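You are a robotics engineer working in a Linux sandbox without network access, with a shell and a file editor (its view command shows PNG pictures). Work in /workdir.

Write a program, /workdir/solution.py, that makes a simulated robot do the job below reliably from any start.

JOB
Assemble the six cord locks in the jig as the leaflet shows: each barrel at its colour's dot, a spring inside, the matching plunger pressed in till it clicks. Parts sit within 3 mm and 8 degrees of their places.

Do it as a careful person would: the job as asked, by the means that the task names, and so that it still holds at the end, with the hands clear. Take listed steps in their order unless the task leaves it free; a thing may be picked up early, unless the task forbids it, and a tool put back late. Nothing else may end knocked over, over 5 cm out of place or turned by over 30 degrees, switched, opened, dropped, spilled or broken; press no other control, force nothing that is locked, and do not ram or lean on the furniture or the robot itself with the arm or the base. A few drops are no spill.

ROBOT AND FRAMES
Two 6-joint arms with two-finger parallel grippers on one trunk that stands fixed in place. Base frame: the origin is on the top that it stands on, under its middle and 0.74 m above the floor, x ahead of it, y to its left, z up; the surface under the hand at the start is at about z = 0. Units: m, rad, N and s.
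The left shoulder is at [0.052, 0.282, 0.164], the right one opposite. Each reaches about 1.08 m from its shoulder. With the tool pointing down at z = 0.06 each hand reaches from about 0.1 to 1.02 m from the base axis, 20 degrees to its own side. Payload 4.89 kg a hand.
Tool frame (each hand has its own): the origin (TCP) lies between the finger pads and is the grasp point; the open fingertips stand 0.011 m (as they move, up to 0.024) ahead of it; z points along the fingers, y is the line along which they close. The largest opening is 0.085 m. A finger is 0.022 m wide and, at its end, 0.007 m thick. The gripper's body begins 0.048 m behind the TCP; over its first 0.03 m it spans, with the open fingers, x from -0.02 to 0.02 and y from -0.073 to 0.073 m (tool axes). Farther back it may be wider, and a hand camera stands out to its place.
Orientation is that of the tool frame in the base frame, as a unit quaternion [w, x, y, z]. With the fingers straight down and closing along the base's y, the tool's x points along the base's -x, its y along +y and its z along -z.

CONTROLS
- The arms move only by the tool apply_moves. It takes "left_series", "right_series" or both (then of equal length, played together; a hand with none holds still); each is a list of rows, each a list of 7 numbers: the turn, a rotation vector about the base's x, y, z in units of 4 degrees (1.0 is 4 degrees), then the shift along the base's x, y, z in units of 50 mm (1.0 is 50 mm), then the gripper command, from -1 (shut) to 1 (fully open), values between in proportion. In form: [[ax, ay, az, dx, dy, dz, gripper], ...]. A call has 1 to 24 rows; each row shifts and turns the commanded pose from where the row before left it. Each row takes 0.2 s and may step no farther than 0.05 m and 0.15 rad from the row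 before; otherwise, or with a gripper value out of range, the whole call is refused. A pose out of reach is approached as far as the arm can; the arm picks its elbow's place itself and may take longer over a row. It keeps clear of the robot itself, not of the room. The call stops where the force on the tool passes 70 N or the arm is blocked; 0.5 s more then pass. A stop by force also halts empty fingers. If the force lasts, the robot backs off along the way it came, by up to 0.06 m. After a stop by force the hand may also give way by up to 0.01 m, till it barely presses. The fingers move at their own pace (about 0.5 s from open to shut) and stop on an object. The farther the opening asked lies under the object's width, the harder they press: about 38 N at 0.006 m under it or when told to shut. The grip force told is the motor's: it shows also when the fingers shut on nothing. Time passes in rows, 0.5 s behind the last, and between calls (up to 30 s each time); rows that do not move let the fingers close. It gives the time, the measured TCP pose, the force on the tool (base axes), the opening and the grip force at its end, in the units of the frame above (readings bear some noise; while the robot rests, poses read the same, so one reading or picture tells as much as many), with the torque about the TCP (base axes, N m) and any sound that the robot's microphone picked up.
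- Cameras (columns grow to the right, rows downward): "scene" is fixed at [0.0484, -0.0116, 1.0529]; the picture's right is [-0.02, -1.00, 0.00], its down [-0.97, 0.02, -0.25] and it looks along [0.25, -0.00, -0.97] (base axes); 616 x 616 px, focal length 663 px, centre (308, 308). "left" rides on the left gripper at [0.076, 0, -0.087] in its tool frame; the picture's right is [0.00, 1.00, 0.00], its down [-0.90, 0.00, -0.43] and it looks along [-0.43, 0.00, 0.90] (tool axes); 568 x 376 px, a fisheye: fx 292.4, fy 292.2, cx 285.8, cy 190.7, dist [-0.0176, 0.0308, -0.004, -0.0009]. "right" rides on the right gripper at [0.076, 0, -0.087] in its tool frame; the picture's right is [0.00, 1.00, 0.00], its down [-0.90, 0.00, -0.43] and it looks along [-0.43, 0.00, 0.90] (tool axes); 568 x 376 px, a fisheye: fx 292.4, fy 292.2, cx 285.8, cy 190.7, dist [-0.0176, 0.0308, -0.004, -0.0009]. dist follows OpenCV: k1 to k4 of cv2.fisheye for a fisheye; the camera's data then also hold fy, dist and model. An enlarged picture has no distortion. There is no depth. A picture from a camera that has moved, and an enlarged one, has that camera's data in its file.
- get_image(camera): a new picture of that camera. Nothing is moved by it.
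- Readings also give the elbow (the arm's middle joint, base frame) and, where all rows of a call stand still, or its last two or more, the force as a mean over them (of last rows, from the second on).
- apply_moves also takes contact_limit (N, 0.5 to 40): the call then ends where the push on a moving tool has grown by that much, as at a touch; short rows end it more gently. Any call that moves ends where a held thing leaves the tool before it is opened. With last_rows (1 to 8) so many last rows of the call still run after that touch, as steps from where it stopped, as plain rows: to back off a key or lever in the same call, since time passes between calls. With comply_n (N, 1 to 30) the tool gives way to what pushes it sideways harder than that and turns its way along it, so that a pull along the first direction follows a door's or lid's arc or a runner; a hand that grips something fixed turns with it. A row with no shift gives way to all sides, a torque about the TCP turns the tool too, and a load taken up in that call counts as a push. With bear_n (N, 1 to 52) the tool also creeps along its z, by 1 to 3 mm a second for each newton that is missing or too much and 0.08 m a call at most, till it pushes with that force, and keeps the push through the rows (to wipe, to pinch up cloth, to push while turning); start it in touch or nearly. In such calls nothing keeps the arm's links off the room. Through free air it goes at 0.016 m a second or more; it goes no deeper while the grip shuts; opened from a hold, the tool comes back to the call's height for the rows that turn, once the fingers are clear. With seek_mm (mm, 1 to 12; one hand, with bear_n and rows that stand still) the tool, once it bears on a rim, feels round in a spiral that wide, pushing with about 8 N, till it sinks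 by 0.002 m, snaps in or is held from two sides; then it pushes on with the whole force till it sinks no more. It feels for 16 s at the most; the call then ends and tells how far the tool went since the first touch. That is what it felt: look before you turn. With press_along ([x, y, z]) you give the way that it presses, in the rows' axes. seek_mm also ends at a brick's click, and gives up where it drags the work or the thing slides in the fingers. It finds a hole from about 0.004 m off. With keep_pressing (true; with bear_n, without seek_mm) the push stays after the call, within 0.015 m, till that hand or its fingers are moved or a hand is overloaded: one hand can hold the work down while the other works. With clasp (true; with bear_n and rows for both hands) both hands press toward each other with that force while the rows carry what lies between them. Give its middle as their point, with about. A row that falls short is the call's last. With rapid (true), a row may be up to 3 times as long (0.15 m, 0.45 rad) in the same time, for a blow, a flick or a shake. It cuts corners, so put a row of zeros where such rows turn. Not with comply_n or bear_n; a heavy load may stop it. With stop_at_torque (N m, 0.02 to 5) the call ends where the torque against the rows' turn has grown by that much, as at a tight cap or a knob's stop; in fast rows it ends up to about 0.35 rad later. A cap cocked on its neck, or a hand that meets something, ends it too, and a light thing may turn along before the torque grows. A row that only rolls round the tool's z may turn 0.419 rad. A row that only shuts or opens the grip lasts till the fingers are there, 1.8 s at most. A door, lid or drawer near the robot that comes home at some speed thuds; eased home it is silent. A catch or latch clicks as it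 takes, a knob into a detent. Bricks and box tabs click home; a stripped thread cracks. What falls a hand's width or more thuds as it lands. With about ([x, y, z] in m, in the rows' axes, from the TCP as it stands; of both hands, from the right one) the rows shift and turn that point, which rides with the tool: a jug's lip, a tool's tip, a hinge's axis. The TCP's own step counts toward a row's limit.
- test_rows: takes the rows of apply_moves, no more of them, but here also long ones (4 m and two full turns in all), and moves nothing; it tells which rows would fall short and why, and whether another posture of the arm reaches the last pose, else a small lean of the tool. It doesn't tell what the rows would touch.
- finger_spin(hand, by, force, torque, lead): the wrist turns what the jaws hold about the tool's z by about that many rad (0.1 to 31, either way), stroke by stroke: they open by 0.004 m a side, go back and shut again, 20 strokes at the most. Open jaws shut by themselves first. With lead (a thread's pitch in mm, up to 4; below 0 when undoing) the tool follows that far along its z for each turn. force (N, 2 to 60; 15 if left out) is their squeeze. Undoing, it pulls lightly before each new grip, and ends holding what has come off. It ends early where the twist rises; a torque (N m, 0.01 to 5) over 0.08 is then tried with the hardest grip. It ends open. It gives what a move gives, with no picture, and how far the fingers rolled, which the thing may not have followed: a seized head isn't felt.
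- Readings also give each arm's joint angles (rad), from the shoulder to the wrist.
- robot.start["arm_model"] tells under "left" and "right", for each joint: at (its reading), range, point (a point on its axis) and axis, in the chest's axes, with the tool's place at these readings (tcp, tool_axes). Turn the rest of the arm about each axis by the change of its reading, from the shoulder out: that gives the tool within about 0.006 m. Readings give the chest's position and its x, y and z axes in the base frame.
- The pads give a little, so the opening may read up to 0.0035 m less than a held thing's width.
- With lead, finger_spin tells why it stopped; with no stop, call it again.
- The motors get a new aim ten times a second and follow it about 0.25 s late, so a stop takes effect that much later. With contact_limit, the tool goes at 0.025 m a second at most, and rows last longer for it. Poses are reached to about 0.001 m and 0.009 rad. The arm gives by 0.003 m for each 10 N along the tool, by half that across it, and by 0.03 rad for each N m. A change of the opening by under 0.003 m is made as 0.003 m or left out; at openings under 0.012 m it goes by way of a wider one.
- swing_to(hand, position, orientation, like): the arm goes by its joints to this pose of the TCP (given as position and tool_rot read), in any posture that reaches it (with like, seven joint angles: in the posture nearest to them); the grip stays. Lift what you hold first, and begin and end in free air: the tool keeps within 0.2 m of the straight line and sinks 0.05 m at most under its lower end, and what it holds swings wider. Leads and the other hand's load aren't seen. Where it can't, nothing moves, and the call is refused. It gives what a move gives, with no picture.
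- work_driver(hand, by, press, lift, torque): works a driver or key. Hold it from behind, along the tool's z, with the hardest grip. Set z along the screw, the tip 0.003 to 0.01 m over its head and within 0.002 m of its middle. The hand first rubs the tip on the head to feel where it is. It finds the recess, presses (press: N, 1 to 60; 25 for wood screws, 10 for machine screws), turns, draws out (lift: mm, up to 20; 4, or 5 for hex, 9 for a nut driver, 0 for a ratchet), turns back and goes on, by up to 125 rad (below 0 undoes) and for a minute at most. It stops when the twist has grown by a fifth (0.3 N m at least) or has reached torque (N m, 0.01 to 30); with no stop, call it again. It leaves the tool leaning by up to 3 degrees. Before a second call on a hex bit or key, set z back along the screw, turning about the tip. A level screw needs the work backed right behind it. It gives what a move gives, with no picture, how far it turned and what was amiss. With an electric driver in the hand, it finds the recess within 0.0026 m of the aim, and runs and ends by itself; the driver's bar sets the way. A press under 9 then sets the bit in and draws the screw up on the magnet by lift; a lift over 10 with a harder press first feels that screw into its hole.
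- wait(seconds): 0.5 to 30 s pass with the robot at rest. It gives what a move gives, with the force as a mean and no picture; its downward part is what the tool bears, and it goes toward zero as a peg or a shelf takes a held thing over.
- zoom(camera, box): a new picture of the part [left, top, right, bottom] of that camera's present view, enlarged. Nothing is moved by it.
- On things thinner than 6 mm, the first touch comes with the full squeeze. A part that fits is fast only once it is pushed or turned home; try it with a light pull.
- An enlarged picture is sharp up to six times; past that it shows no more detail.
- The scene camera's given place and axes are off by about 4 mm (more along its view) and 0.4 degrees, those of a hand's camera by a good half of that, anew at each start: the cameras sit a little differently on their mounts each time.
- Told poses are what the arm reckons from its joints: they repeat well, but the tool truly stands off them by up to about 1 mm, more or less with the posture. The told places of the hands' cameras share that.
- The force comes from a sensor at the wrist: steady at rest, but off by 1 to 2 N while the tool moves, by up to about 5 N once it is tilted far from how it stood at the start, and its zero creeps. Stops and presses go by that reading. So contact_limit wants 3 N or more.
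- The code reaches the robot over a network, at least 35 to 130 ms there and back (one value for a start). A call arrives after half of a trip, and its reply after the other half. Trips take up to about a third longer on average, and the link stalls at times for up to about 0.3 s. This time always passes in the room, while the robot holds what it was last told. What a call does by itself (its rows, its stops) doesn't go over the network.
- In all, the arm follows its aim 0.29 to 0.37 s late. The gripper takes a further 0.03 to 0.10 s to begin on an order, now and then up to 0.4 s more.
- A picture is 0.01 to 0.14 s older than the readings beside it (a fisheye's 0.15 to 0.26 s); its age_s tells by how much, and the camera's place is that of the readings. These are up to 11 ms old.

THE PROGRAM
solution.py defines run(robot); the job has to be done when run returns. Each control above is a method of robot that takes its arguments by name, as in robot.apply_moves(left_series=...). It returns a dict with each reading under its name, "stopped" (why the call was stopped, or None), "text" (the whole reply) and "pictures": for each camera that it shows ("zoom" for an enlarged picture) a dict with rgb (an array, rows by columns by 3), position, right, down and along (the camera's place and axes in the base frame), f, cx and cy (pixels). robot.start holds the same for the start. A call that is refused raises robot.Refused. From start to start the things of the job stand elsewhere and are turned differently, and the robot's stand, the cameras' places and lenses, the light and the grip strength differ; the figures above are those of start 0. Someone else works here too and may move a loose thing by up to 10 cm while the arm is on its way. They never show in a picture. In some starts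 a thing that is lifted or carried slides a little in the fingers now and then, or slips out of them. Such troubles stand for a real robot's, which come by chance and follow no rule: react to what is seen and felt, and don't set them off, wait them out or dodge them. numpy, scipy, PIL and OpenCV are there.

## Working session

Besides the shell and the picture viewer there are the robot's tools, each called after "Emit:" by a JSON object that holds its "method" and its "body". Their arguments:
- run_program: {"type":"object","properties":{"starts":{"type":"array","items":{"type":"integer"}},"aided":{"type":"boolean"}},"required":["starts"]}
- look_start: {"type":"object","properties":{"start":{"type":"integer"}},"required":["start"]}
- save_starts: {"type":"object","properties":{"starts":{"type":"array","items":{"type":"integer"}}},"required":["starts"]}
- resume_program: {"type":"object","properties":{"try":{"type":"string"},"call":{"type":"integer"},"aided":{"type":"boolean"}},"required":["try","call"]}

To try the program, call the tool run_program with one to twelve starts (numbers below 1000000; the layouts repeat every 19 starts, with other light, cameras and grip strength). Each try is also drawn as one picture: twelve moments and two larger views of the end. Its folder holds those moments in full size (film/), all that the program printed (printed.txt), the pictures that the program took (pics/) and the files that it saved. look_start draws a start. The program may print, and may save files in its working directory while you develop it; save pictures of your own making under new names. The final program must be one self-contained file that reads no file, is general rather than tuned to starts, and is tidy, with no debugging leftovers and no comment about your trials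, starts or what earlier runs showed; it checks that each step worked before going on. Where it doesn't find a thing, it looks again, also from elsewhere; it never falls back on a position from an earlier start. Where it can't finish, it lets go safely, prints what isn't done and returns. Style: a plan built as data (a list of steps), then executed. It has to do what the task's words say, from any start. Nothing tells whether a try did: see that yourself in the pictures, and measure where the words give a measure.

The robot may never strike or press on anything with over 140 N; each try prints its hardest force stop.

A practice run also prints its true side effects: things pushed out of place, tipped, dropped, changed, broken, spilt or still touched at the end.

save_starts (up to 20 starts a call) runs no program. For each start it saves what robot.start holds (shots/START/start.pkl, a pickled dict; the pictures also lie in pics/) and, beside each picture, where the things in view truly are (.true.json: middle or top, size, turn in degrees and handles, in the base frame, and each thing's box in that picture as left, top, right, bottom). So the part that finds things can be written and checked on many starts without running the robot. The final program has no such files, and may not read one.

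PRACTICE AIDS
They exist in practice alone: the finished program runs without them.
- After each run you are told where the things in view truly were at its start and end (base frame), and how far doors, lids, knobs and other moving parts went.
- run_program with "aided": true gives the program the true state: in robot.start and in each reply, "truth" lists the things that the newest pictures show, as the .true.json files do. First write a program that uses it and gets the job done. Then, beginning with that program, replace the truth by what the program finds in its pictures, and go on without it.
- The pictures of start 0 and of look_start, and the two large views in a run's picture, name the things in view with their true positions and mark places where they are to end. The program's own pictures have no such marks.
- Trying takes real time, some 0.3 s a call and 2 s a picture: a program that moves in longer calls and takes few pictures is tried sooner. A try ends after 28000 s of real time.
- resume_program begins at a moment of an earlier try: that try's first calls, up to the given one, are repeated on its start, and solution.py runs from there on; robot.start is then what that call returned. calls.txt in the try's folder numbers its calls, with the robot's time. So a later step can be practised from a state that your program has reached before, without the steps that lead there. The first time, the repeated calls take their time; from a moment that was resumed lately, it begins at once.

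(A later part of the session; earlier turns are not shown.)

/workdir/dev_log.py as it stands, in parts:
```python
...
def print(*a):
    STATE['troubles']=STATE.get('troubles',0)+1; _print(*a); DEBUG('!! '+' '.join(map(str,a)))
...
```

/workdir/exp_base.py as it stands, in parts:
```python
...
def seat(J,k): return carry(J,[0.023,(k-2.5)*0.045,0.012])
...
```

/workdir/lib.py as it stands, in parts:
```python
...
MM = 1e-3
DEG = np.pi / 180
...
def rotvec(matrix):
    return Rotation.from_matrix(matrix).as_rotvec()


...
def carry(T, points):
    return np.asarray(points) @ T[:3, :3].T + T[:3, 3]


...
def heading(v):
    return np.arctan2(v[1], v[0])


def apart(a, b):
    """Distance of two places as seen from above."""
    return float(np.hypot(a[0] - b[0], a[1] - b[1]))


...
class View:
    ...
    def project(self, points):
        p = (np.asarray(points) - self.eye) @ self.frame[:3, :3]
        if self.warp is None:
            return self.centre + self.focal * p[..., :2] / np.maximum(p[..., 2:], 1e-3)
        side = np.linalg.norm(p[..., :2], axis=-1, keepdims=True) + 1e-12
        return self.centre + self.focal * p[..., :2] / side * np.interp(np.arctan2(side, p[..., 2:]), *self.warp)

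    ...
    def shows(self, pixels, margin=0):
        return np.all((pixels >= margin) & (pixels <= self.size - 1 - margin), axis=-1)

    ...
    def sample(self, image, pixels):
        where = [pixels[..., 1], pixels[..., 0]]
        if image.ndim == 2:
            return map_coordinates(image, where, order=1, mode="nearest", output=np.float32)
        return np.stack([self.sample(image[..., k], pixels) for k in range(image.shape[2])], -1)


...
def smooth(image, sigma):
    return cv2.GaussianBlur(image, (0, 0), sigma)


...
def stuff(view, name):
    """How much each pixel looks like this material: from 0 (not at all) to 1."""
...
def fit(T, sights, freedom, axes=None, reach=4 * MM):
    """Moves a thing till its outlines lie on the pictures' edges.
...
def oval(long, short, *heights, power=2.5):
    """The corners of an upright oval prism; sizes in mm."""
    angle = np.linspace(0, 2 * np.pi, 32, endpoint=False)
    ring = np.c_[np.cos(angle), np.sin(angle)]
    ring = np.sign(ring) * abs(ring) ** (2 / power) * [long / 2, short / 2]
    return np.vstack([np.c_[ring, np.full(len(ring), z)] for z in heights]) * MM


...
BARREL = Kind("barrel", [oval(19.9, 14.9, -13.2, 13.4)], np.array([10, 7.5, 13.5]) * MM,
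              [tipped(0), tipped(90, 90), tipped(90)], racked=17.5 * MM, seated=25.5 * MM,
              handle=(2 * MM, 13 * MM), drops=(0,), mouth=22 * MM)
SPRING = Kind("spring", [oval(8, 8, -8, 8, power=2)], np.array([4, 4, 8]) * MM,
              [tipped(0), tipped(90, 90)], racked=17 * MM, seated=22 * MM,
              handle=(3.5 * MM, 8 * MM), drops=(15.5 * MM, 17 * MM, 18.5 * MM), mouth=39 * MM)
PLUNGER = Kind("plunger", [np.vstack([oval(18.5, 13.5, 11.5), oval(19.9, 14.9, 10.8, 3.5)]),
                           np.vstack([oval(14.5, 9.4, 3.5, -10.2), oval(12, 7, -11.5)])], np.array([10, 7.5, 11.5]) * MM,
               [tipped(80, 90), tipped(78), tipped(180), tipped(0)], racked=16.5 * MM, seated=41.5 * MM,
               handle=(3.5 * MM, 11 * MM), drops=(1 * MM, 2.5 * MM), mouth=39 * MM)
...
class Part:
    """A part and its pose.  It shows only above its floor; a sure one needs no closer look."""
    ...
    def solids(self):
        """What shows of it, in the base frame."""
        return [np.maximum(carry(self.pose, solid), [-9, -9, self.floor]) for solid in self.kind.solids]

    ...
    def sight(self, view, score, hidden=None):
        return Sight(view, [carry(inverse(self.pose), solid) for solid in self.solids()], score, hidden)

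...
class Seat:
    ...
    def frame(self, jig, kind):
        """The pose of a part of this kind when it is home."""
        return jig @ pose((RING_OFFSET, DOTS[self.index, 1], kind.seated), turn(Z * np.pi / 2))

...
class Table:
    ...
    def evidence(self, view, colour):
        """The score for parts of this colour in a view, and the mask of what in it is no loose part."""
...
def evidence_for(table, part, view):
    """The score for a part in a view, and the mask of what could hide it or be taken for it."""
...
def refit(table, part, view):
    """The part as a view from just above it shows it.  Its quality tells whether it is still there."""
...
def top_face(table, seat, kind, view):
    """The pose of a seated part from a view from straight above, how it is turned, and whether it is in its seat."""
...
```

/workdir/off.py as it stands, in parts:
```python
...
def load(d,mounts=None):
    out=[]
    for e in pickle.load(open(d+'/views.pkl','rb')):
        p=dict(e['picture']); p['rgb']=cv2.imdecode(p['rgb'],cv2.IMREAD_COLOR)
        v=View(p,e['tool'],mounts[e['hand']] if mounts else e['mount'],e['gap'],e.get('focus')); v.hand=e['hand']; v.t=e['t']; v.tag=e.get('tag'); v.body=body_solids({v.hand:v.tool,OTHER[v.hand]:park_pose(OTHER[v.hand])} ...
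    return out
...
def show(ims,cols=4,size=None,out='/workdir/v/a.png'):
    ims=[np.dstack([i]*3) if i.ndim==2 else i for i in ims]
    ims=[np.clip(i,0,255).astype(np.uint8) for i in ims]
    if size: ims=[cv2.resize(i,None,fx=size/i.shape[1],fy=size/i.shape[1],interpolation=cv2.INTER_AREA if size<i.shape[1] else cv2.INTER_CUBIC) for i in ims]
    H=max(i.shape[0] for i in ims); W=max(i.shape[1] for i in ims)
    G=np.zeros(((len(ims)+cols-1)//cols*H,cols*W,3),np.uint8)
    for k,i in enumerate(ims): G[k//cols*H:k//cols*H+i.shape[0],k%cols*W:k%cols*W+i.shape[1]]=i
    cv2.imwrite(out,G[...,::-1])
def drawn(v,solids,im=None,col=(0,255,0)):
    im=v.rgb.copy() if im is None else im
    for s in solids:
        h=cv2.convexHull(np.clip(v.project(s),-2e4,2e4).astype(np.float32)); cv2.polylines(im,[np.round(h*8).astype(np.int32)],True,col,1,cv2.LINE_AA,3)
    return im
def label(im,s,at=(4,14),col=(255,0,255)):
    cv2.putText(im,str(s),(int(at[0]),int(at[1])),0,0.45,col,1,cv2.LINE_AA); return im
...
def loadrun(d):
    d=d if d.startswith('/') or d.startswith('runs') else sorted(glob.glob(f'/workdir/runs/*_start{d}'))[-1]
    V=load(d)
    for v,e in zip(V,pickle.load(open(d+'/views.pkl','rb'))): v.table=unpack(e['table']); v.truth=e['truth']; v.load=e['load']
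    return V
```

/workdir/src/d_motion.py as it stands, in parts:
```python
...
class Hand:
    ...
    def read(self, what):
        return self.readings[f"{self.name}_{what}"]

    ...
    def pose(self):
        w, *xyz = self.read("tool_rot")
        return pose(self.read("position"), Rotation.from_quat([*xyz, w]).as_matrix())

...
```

```bash
cd /workdir && python3 -c "
import json
for t in json.load(open('shots/15/pics/000_scene.true.json'))['things'][:60]: print(t)
" | cut -c1-260 | head -50
```

```text
{'name': 'red barrel', 'centre': [0.396, 0.375, 0.018], 'size': [0.02, 0.015, 0.027], 'yaw': -87.0, 'tilt': 0, 'foot_top_z': [0.004, 0.031], 'box': [253, 260, 263, 279]}
{'name': 'small spring', 'centre': [0.156, 0.174, 0.008], 'size': [0.008, 0.008, 0.016], 'yaw': 178.0, 'tilt': 0, 'foot_top_z': [0.0, 0.016], 'box': [133, 343, 139, 355]}
{'name': 'red barrel', 'centre': [0.355, 0.424, 0.018], 'size': [0.02, 0.015, 0.027], 'yaw': -109.0, 'tilt': 0, 'foot_top_z': [0.004, 0.031], 'box': [222, 255, 231, 273]}
{'name': 'small spring', 'centre': [0.136, 0.009, 0.008], 'size': [0.008, 0.008, 0.016], 'yaw': -89.0, 'tilt': 0, 'foot_top_z': [0.0, 0.016], 'box': [139, 405, 147, 419]}
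{'name': 'blue barrel', 'centre': [0.348, 0.334, 0.018], 'size': [0.02, 0.015, 0.027], 'yaw': -92.0, 'tilt': 0, 'foot_top_z': [0.004, 0.031], 'box': [232, 272, 243, 292]}
{'name': 'small spring', 'centre': [0.294, 0.135, 0.008], 'size': [0.008, 0.008, 0.016], 'yaw': -37.0, 'tilt': 0, 'foot_top_z': [0.0, 0.016], 'box': [239, 338, 245, 350]}
{'name': 'blue barrel', 'centre': [0.4, 0.42, 0.018], 'size': [0.02, 0.015, 0.027], 'yaw': -75.0, 'tilt': 0, 'foot_top_z': [0.004, 0.031], 'box': [247, 252, 257, 270]}
{'name': 'small spring', 'centre': [0.14, 0.071, 0.008], 'size': [0.008, 0.008, 0.016], 'yaw': 54.0, 'tilt': 0, 'foot_top_z': [0.0, 0.016], 'box': [133, 380, 141, 393]}
{'name': 'yellow barrel', 'centre': [0.351, 0.379, 0.018], 'size': [0.02, 0.015, 0.027], 'yaw': -101.0, 'tilt': 0, 'foot_top_z': [0.004, 0.031], 'box': [227, 263, 237, 282]}
{'name': 'small spring', 'centre': [0.18, -0.061, 0.008], 'size': [0.008, 0.008, 0.016], 'yaw': -161.0, 'tilt': 0, 'foot_top_z': [0.0, 0.016], 'box': [190, 428, 198, 443]}
{'name': 'yellow barrel', 'centre': [0.393, 0.33, 0.018], 'size': [0.02, 0.015, 0.027], 'yaw': -84.0, 'tilt': 0, 'foot_top_z': [0.004, 0.031], 'box': [259, 269, 270, 289]}
{'name': 'small spring', 'centre': [0.114, 0.061, 0.008], 'size': [0.008, 0.008, 0.016], 'yaw': 16.0, 'tilt': 0, 'foot_top_z': [0.0, 0.016], 'box': [112, 388, 120, 401]}
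{'name': 'red plunger', 'centre': [0.259, -0.231, 0.017], 'size': [0.02, 0.015, 0.023], 'yaw': -98.0, 'tilt': 0, 'foot_top_z': [0.005, 0.028], 'box': [311, 489, 328, 512]}
{'name': 'red plunger', 'centre': [0.518, -0.207, 0.007], 'size': [0.02, 0.015, 0.023], 'yaw': -112.0, 'tilt': 80, 'foot_top_z': [-0.004, 0.018], 'box': [518, 432, 543, 450]}
{'name': 'blue plunger', 'centre': [0.322, -0.092, 0.008], 'size': [0.02, 0.015, 0.023], 'yaw': 76.0, 'tilt': 70, 'foot_top_z': [-0.004, 0.02], 'box': [313, 412, 336, 432]}
{'name': 'blue plunger', 'centre': [0.454, -0.214, 0.007], 'size': [0.02, 0.015, 0.023], 'yaw': 164.0, 'tilt': 80, 'foot_top_z': [-0.004, 0.018], 'box': [473, 445, 496, 469]}
```

```bash
cd /workdir && tail -n +151 runs/021_start15/log.txt | cut -c1-190 | head -70; cat > t9.py <<'E'
exec(open('off.py').read())
V=loadrun('15')
ims=[]
for k in (15,16,17,24,25,26,22,23):
    v=V[k]; ims.append(label(v.rgb.copy(),f'{k} {v.tag}'))
show(ims,4,380)
E
python3 t9.py
```

```text
[510 v58 c361] top plunger share 1.00 off 0.6 -2.4
[518 v60 c367] inspect blue plunger -> blue plunger [321.7 -91.5   9. ] axis [ 9.  -2.7  3.4] x [2.5 9.6 1.2] q 0.93
[518 v60 c367] !! plunger into seat 3: the blue plunger cannot be gripped where it lies
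[554 v62 c374] inspect blue plunger -> blue plunger [ 454.6 -214.3    6.7] axis [2.5 9.5 1.7] x [-9.6  2.6 -0.5] q 0.97
[554 v62 c374] blue plunger for 2 at [ 454.6 -214.3    6.7] right c2.4 75/35>3/-45 
[564 v63 c379] refit [-0.2  0.7 -0. ] 0 q 0.95
[570 v63 c384] grip gap 19.5 of 19.9 F 23.8 off [0.3 0.  0.5]
[577 v64 c388] TRUE held blue plunger [-0.5  0.5 -0.6] tilt 2 yaw 81.0
[577 v64 c388] held [ 0.2  0.1 -0. ] [-0.  -0.3  3.3] share 0.89
[577 v64 c388] seat [0.9 0.6 0. ] share 1.00
[582 v64 c391] lower short 0.0 of 8.0 at [0.3 0.3 0.4]
[587 v65 c396] TRUE small spring [345  48  22] y-114.0 t0; blue barrel [345  48  26] y-92.0 t0; blue plunger [345  48  43] y84.0 t0
[587 v65 c396] top barrel share 0.44 off 0.1 0.3
[587 v65 c396] content 2 blue due plunger dark 1.01 ring -0.2 rim 147
[587 v65 c396] top plunger share 1.00 off 1.2 -5.2
[595 v67 c402] inspect blue plunger -> blue plunger [322.7 -91.4   8. ] axis [ 9.  -2.8  3.3] x [2.7 9.6 0.8] q 0.91
[595 v67 c402] !! plunger into seat 4: the blue plunger cannot be gripped where it lies
[626 v69 c408] inspect blue plunger -> blue plunger [322.7 -91.8   8.3] axis [ 9.  -2.6  3.6] x [2.4 9.7 1. ] q 0.91
[626 v69 c408] !! plunger into seat 4: the blue plunger cannot be gripped where it lies
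[658 v71 c414] inspect blue plunger -> blue plunger [322.6 -91.6   8.6] axis [ 9.  -2.8  3.3] x [2.6 9.6 1.1] q 0.93
[658 v71 c414] !! plunger into seat 4: the blue plunger cannot be gripped where it lies
[691 v73 c420] inspect blue plunger -> blue plunger [322.5 -91.6   8.4] axis [ 9.  -2.7  3.4] x [2.5 9.6 1. ] q 0.92
[691 v73 c420] !! plunger into seat 4: the blue plunger cannot be gripped where it lies
[725 v75 c426] inspect blue plunger -> blue plunger [322.5 -91.8   8.7] axis [ 9.  -2.7  3.5] x [2.5 9.6 1.1] q 0.92
[725 v75 c426] !! plunger into seat 4: the blue plunger cannot be gripped where it lies
[757 v77 c432] inspect blue plunger -> blue plunger [322.5 -91.6   8.4] axis [ 9.  -2.7  3.4] x [2.5 9.6 1. ] q 0.92
[757 v77 c432] !! plunger into seat 4: the blue plunger cannot be gripped where it lies
[788 v79 c438] inspect blue plunger -> blue plunger [322.6 -91.7   8.9] axis [ 9.  -2.8  3.4] x [2.6 9.6 1. ] q 0.92
[788 v79 c438] !! plunger into seat 4: the blue plunger cannot be gripped where it lies
[819 v81 c444] inspect blue plunger -> blue plunger [322.6 -91.6   8.3] axis [ 9.  -2.7  3.4] x [2.5 9.6 1.1] q 0.92
[819 v81 c444] !! plunger into seat 4: the blue plunger cannot be gripped where it lies
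[849 v83 c450] inspect blue plunger -> blue plunger [322.6 -91.4   8.3] axis [ 9.  -2.8  3.3] x [2.6 9.6 1. ] q 0.93
[849 v83 c450] !! plunger into seat 4: the blue plunger cannot be gripped where it lies
Traceback (most recent call last):
  File "solution.py", line 1858, in run
    try: _run(robot)
         ~~~~^^^^^^^
  File "solution.py", line 1805, in run
    step.action()
    ~~~~~~~~~~~^^
  File "solution.py", line 1696, in fit_part
    part = self.choose(seat)
  File "solution.py", line 1568, in choose
    part = part if part.sure and not mishaps(part) else self.inspect(part)
                                                        ~~~~~~~~~~~~^^^^^^
  File "solution.py", line 1531, in inspect
    first = self.look_at(around(part.place, 0.018), **how)
  File "solution.py", line 1448, in look_at
    self.travel(T)
    ~~~~~~~~~~~^^^
  File "solution.py", line 1414, in travel
    self.hand.follow(route)
    ~~~~~~~~~~~~~~~~^^^^^^^
  File "solution.py", line 392, in follow
    stopped = self.send(rows, **options)
  File "solution.py", line 381, in send
    return self.take_in(self.robot.apply_moves(**{f"{self.name}_series": series}, **options))
                        ~~~~~~~~~~~~~~~~~~~~~~^^^^^^^^^^^^^^^^^^^^^^^^^^^^^^^^^^^^^^^^^^^^^^
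  File "solution.py", line 1829, in f
    if STATE['calls']>MAXCALLS or STATE.get('troubles',0)>MAXTROUBLES: raise RuntimeError('dev guard')
                                                                       ^^^^^^^^^^^^^^^^^^^^^^^^^^^^^^^
RuntimeError: dev guard

real 790 cpu 248
```

View /workdir/v/a.png

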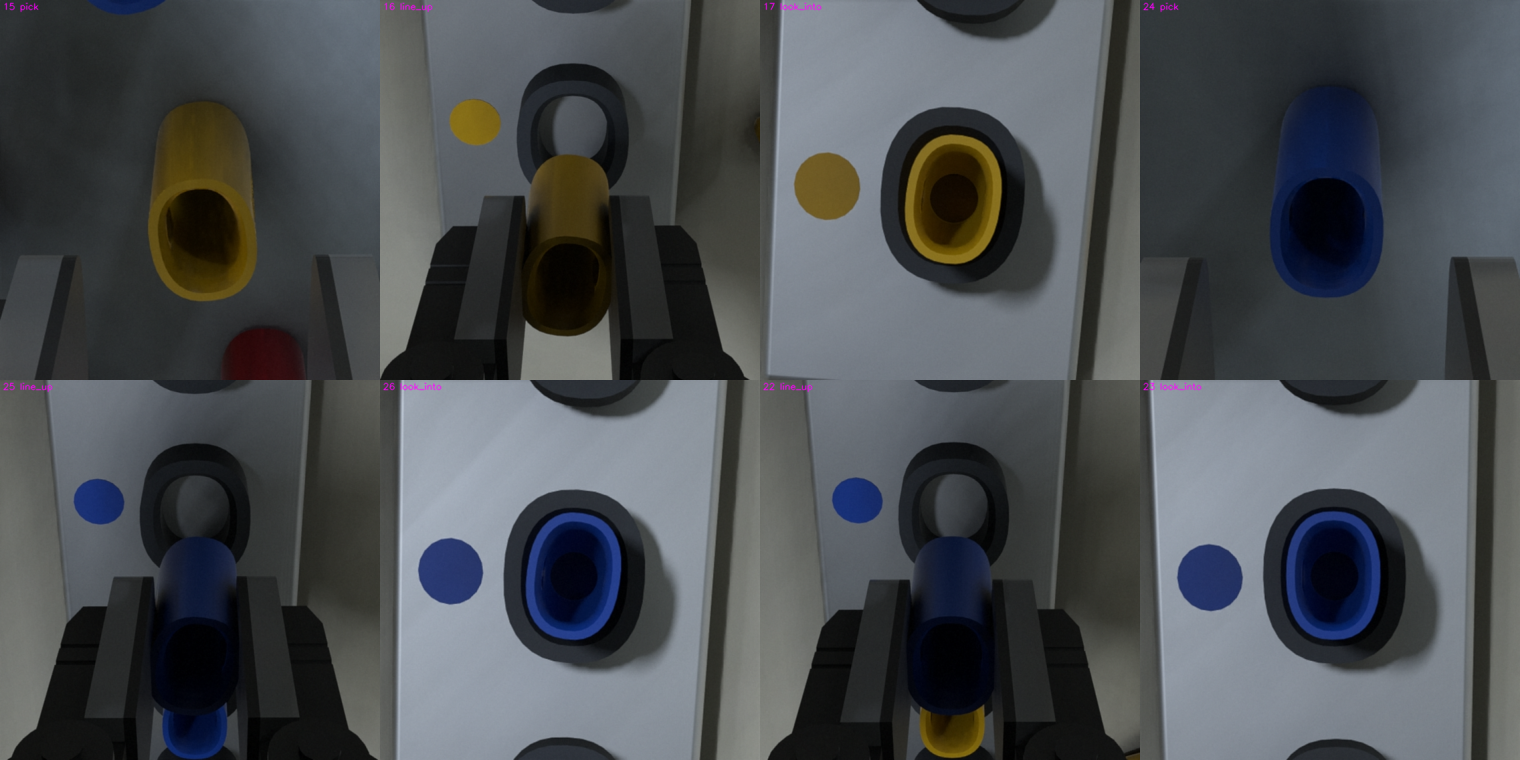

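```bash
cd /workdir && grep -E "TRUE held .*(barrel|plunger)" runs/021_start0/log.txt | cut -c1-110; cat > t9.py <<'E'
exec(open('off.py').read())
DEBUG=lambda s:None
def paint(view,colour,at):
    rgb=smooth(view.rgb.astype(np.float32),0.8)
    c=(rgb.max(-1)-rgb.min(-1))*(stuff(view,colour)>0.2)
    level=np.percentile(view.sample(c,view.project(at)),50)
    return np.clip(c/max(level,5),0,1)
ims=[]
for s in ('15','0'):
  V=loadrun(s); errs=[]
  for k,v in enumerate(V):
    if v.tag!='look_into': continue
    tb=v.table; seat=min(tb.seats,key=lambda s:apart(s.frame(tb.jig,BARREL)[:3,3],v.focus))
    T=[t for t in v.truth if apart(t['centre'],v.focus)<0.012]
    kind=PLUNGER if SPRING in seat.holds else BARREL
    t=[t for t in T if kind.name in t['name']]
    if not t: continue
    true=(t[0]['yaw']-heading(tb.jig[:3,0])/DEG)%180-90
    _,sk,_=top_face(tb,seat,kind,v)
    part = Part(kind, seat.colour, seat.frame(tb.jig, kind), kind.seated + kind.half[2] - 2 * MM)
    sc=paint(v,seat.colour,carry(part.pose,oval(17,12,kind.half[2]/MM)))
    T2,share=fit(part.pose,[part.sight(v,sc)],[2*MM,2*MM,0,0,0,0.2],reach=3*MM)
    sk2=rotvec(T2[:3,:3]@part.pose[:3,:3].T)[2]
    errs.append((kind.name[0],seat.colour[0],round(true,1),round(sk/DEG-true,1),round(sk2/DEG-true,1),round(share,2)))
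    if s=='15' and k in(26,23): ims+=[stuff(v,seat.colour)*255,sc*255]
  print(*errs,sep=' ')
show(ims,4,380)
E
python3 t9.py | sed 's/np.float64//g'
```

```text
[68 v16 c59] TRUE held yellow barrel [0.3 0.2 0.1] tilt 0 yaw -89.0
[104 v19 c82] TRUE held yellow barrel [ 0.6 -0.2  0.5] tilt 0 yaw -90.0
[141 v22 c105] TRUE held blue barrel [-0.2  0.4  0.3] tilt 0 yaw -90.0
[176 v25 c128] TRUE held blue barrel [ 0.4 -0.1  1. ] tilt 0 yaw 90.0
[202 v28 c149] TRUE held red barrel [0.1 0.7 0.8] tilt 0 yaw -89.0
[226 v31 c170] TRUE held red barrel [0.1 0.3 0.7] tilt 0 yaw -90.0
[512 v69 c373] TRUE held yellow plunger [ 0.7 -0.1 -0.2] tilt 0 yaw 90.0
[586 v77 c423] TRUE held yellow plunger [-0.3 -0.3  0.2] tilt 0 yaw 93.0
[612 v80 c444] TRUE held blue plunger [-0.1  0.   0.2] tilt 0 yaw -80.0
[657 v83 c467] TRUE held blue plunger [ 0.1 -0.   0.5] tilt 0 yaw -89.0
[692 v88 c494] TRUE held red plunger [ 1.   0.6 -0.5] tilt 0 yaw 92.0
[729 v93 c521] TRUE held red plunger [0.2 0.7 0.1] tilt 1 yaw 88.0
('b', 'y', (-4.1), (1.3), (0.7), 1.0) ('b', 'y', (-0.1), (1.0), (0.1), 1.0) ('b', 'b', (-1.1), (3.4), (0.3), 1.0) ('b', 'b', (-6.1), (6.8), (0.5), 1.0) ('b', 'r', (0.9), (1.2), (-0.2), 1.0) ('b', 'r', (-1.1), (1.7), (0.4), 1.0) ('b', 'y', (-4.1), (1.1), (0.6), 1.0) ('b', 'y', (-0.1), (0.8), (0.1), 1.0) ('b', 'b', (-1.1), (3.6), (0.3), 1.0) ('b', 'b', (-6.1), (6.6), (0.5), 1.0) ('b', 'r', (0.9), (1.0), (-0.2), 1.0) ('b', 'r', (-1.1), (1.3), (0.4), 1.0) ('p', 'b', (-6.1), (0.9), (-0.3), 1.0)
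('b', 'y', (-0.2), (0.9), (-0.5), 1.0) ('b', 'y', (-0.2), (0.2), (-0.2), 1.0) ('b', 'b', (-0.2), (0.4), (-0.2), 1.0) ('b', 'b', (-1.2), (1.5), (0.7), 1.0) ('b', 'r', (-0.2), (1.9), (0.6), 1.0) ('b', 'r', (0.8), (1.4), (-0.0), 1.0) ('b', 'y', (-0.2), (0.9), (-0.3), 1.0) ('b', 'y', (-0.2), (-0.3), (-0.3), 1.0) ('b', 'b', (-0.2), (1.3), (-0.6), 1.0) ('b', 'b', (-1.2), (0.8), (0.3), 1.0) ('b', 'r', (-0.2), (1.2), (0.2), 1.0) ('b', 'r', (0.8), (0.4), (-0.4), 1.0) ('p', 'y', (1.8), (0.9), (-0.2), 1.0) ('p', 'y', (2.8), (0.1), (-0.4), 1.0) ('p', 'b', (-1.2), (0.7), (0.4), 1.0) ('p', 'b', (0.8), (0.6), (-0.5), 1.0) ('p', 'r', (2.8), (0.6), (-0.1), 1.0) ('p', 'r', (-1.2), (1.2), (0.4), 1.0) ('p', 'y', (1.8), (0.8), (-0.1), 1.0) ('p', 'y', (2.8), (0.7), (-0.3), 1.0) ('p', 'b', (-1.2), (1.5), (0.3), 1.0) ('p', 'b', (0.8), (1.5), (-0.5), 1.0) ('p', 'r', (2.8), (0.4), (-0.3), 1.0) ('p', 'r', (-1.2), (1.5), (0.4), 1.0)
```

View /workdir/v/a.png

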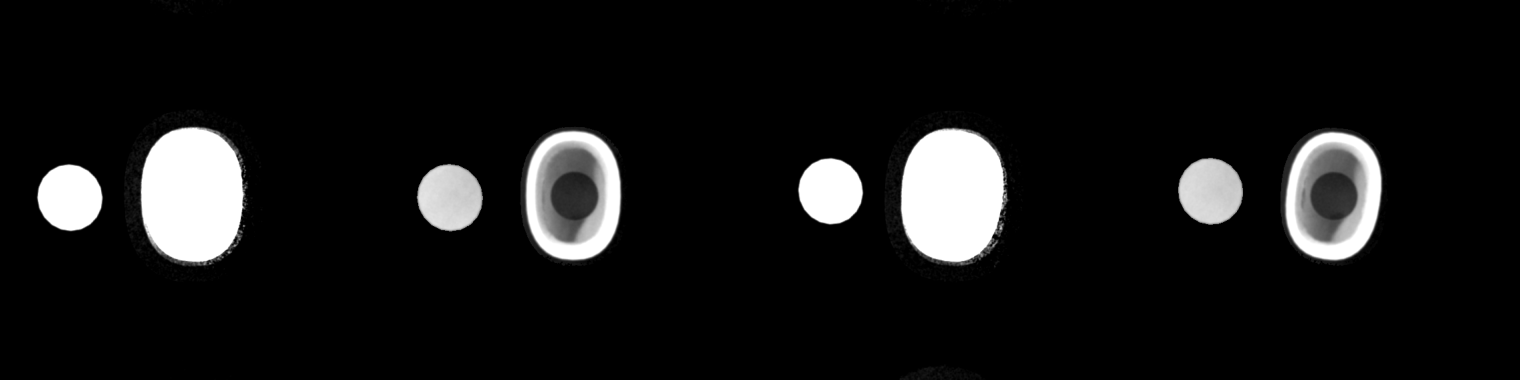

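```bash
cd /workdir && grep -nE "!!|spring for|inspect|search|survey" runs/021_start0/log.txt | cut -c1-170; cat > t9.py <<'E'
exec(open('off.py').read())
V=loadrun('0'); ims=[]
for k in (33,):
    v=V[k]; tb=v.table; part=min(tb.parts,key=lambda p:apart(p.place,v.focus))
    sc,h=evidence_for(tb,part,v); r=refit(tb,part,v); print(r.quality,r.place-part.place)
    ims+=[drawn(v,r.solids()),np.dstack([sc*255,sc*255,h*160])]
for v in V[:15]:
    if v.warp is None and v.tag=='survey':
        p=np.array([.364,-.181,.008]); px=v.project(p)
        if v.shows(px,30):
            tb=V[15].table; sc,h=tb.evidence(v,'steel'); x,y=px.astype(int)
            ims+=[cv2.resize(i[y-30:y+30,x-30:x+30].astype(np.uint8),(380,380),interpolation=cv2.INTER_CUBIC) for i in (v.rgb,np.dstack([sc*255,sc*255,h*160]))]
print([(str(p),p.sure,round(p.quality,2),(p.place*1000).round()) for p in V[15].table.parts if p.kind is SPRING])
show(ims,4,380)
E
python3 t9.py
```

```text
4:[50 v14 c46] survey 10 views 18 parts racks 2 tray True lacking []
67:[235 v32 c178] steel spring for 0 at [91.6 28.2  8. ] left c1.3 15/20>-90/20 
69:[243 v33 c182] !! spring into seat 1: the steel spring is no longer there
70:[280 v43 c215] survey 10 views 13 parts racks 2 tray True lacking []
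71:[280 v43 c215] steel spring for 0 at [ 128.4 -118.9    8. ] right c0.6 90/0>90/-0 
81:[308 v46 c236] steel spring for 1 at [126.7 -87.3   8. ] right c0.6 90/0>90/-0 
91:[332 v49 c257] steel spring for 2 at [ 251.  -217.5    8. ] right c0.8 90/0>90/-0 
101:[357 v52 c278] steel spring for 3 at [ 147.6 -194.7    8. ] right c0.9 90/10>90/10 
111:[382 v55 c299] steel spring for 4 at [125.1   2.2   8. ] right c1.1 135/-10>90/-10 
121:[407 v58 c320] !! spring into seat 6: the steel spring cannot be gripped where it lies
122:[444 v60 c326] inspect steel spring -> steel spring [ 363.8 -181.1    4. ] axis [ 9.8 -2.  -0. ] x [2.  9.8 0.1] q 0.31
123:[444 v60 c326] !! spring into seat 6: the steel spring is not where it seemed to be
124:[454 v62 c332] inspect steel spring -> steel spring [92.7 30.9  7.9] axis [-0.  0. 10.] x [ 9.4 -3.4  0. ] q 0.83
125:[454 v62 c332] steel spring for 5 at [92.7 30.9  7.9] right c1.6 55/20>90/20 
135:[492 v67 c360] inspect yellow plunger -> yellow plunger [ 243.5 -332.4    7.2] axis [9.8 0.3 1.8] x [-0.5  9.9  1.5] q 0.98
147:[528 v72 c387] inspect yellow plunger -> yellow plunger [ 357.6 -196.9    8.8] axis [ 8.9  4.4 -1.4] x [-4.3  9.   0.8] q 0.94
151:[564 v75 c409] inspect yellow plunger -> yellow plunger [ 427.4 -217.8    6.6] axis [ 6.9 -7.   1.7] x [7.  7.1 0.9] q 0.96
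186:[673 v86 c481] inspect red plunger -> red plunger [ 234.5 -276.4    7.4] axis [6.6 7.3 1.8] x [-7.5  6.5  0.8] q 0.96
198:[711 v91 c508] inspect red plunger -> red plunger [ 526.9 -316.6    6.7] axis [ 4.7 -8.6  1.8] x [ 8.8  4.5 -1.5] q 0.94
236:[817 v100 c587] !! All six cord locks are assembled.
0.0 [-0.008  0.002  0.   ]
[('steel spring', True, np.float64(0.8), array([ 148., -195.,    8.])), ('steel spring', True, np.float64(0.79), array([ 251., -217.,    8.])), ('steel spring', True, np.float64(0.83), array([92., 28.,  8.])), ('steel spring', True, np.float64(0.8), array([126., -87.,   8.])), ('steel spring', True, np.float64(0.76), array([126.,  -0.,   8.])), ('steel spring', True, np.float64(0.79), array([ 128., -119.,    8.]))]
```

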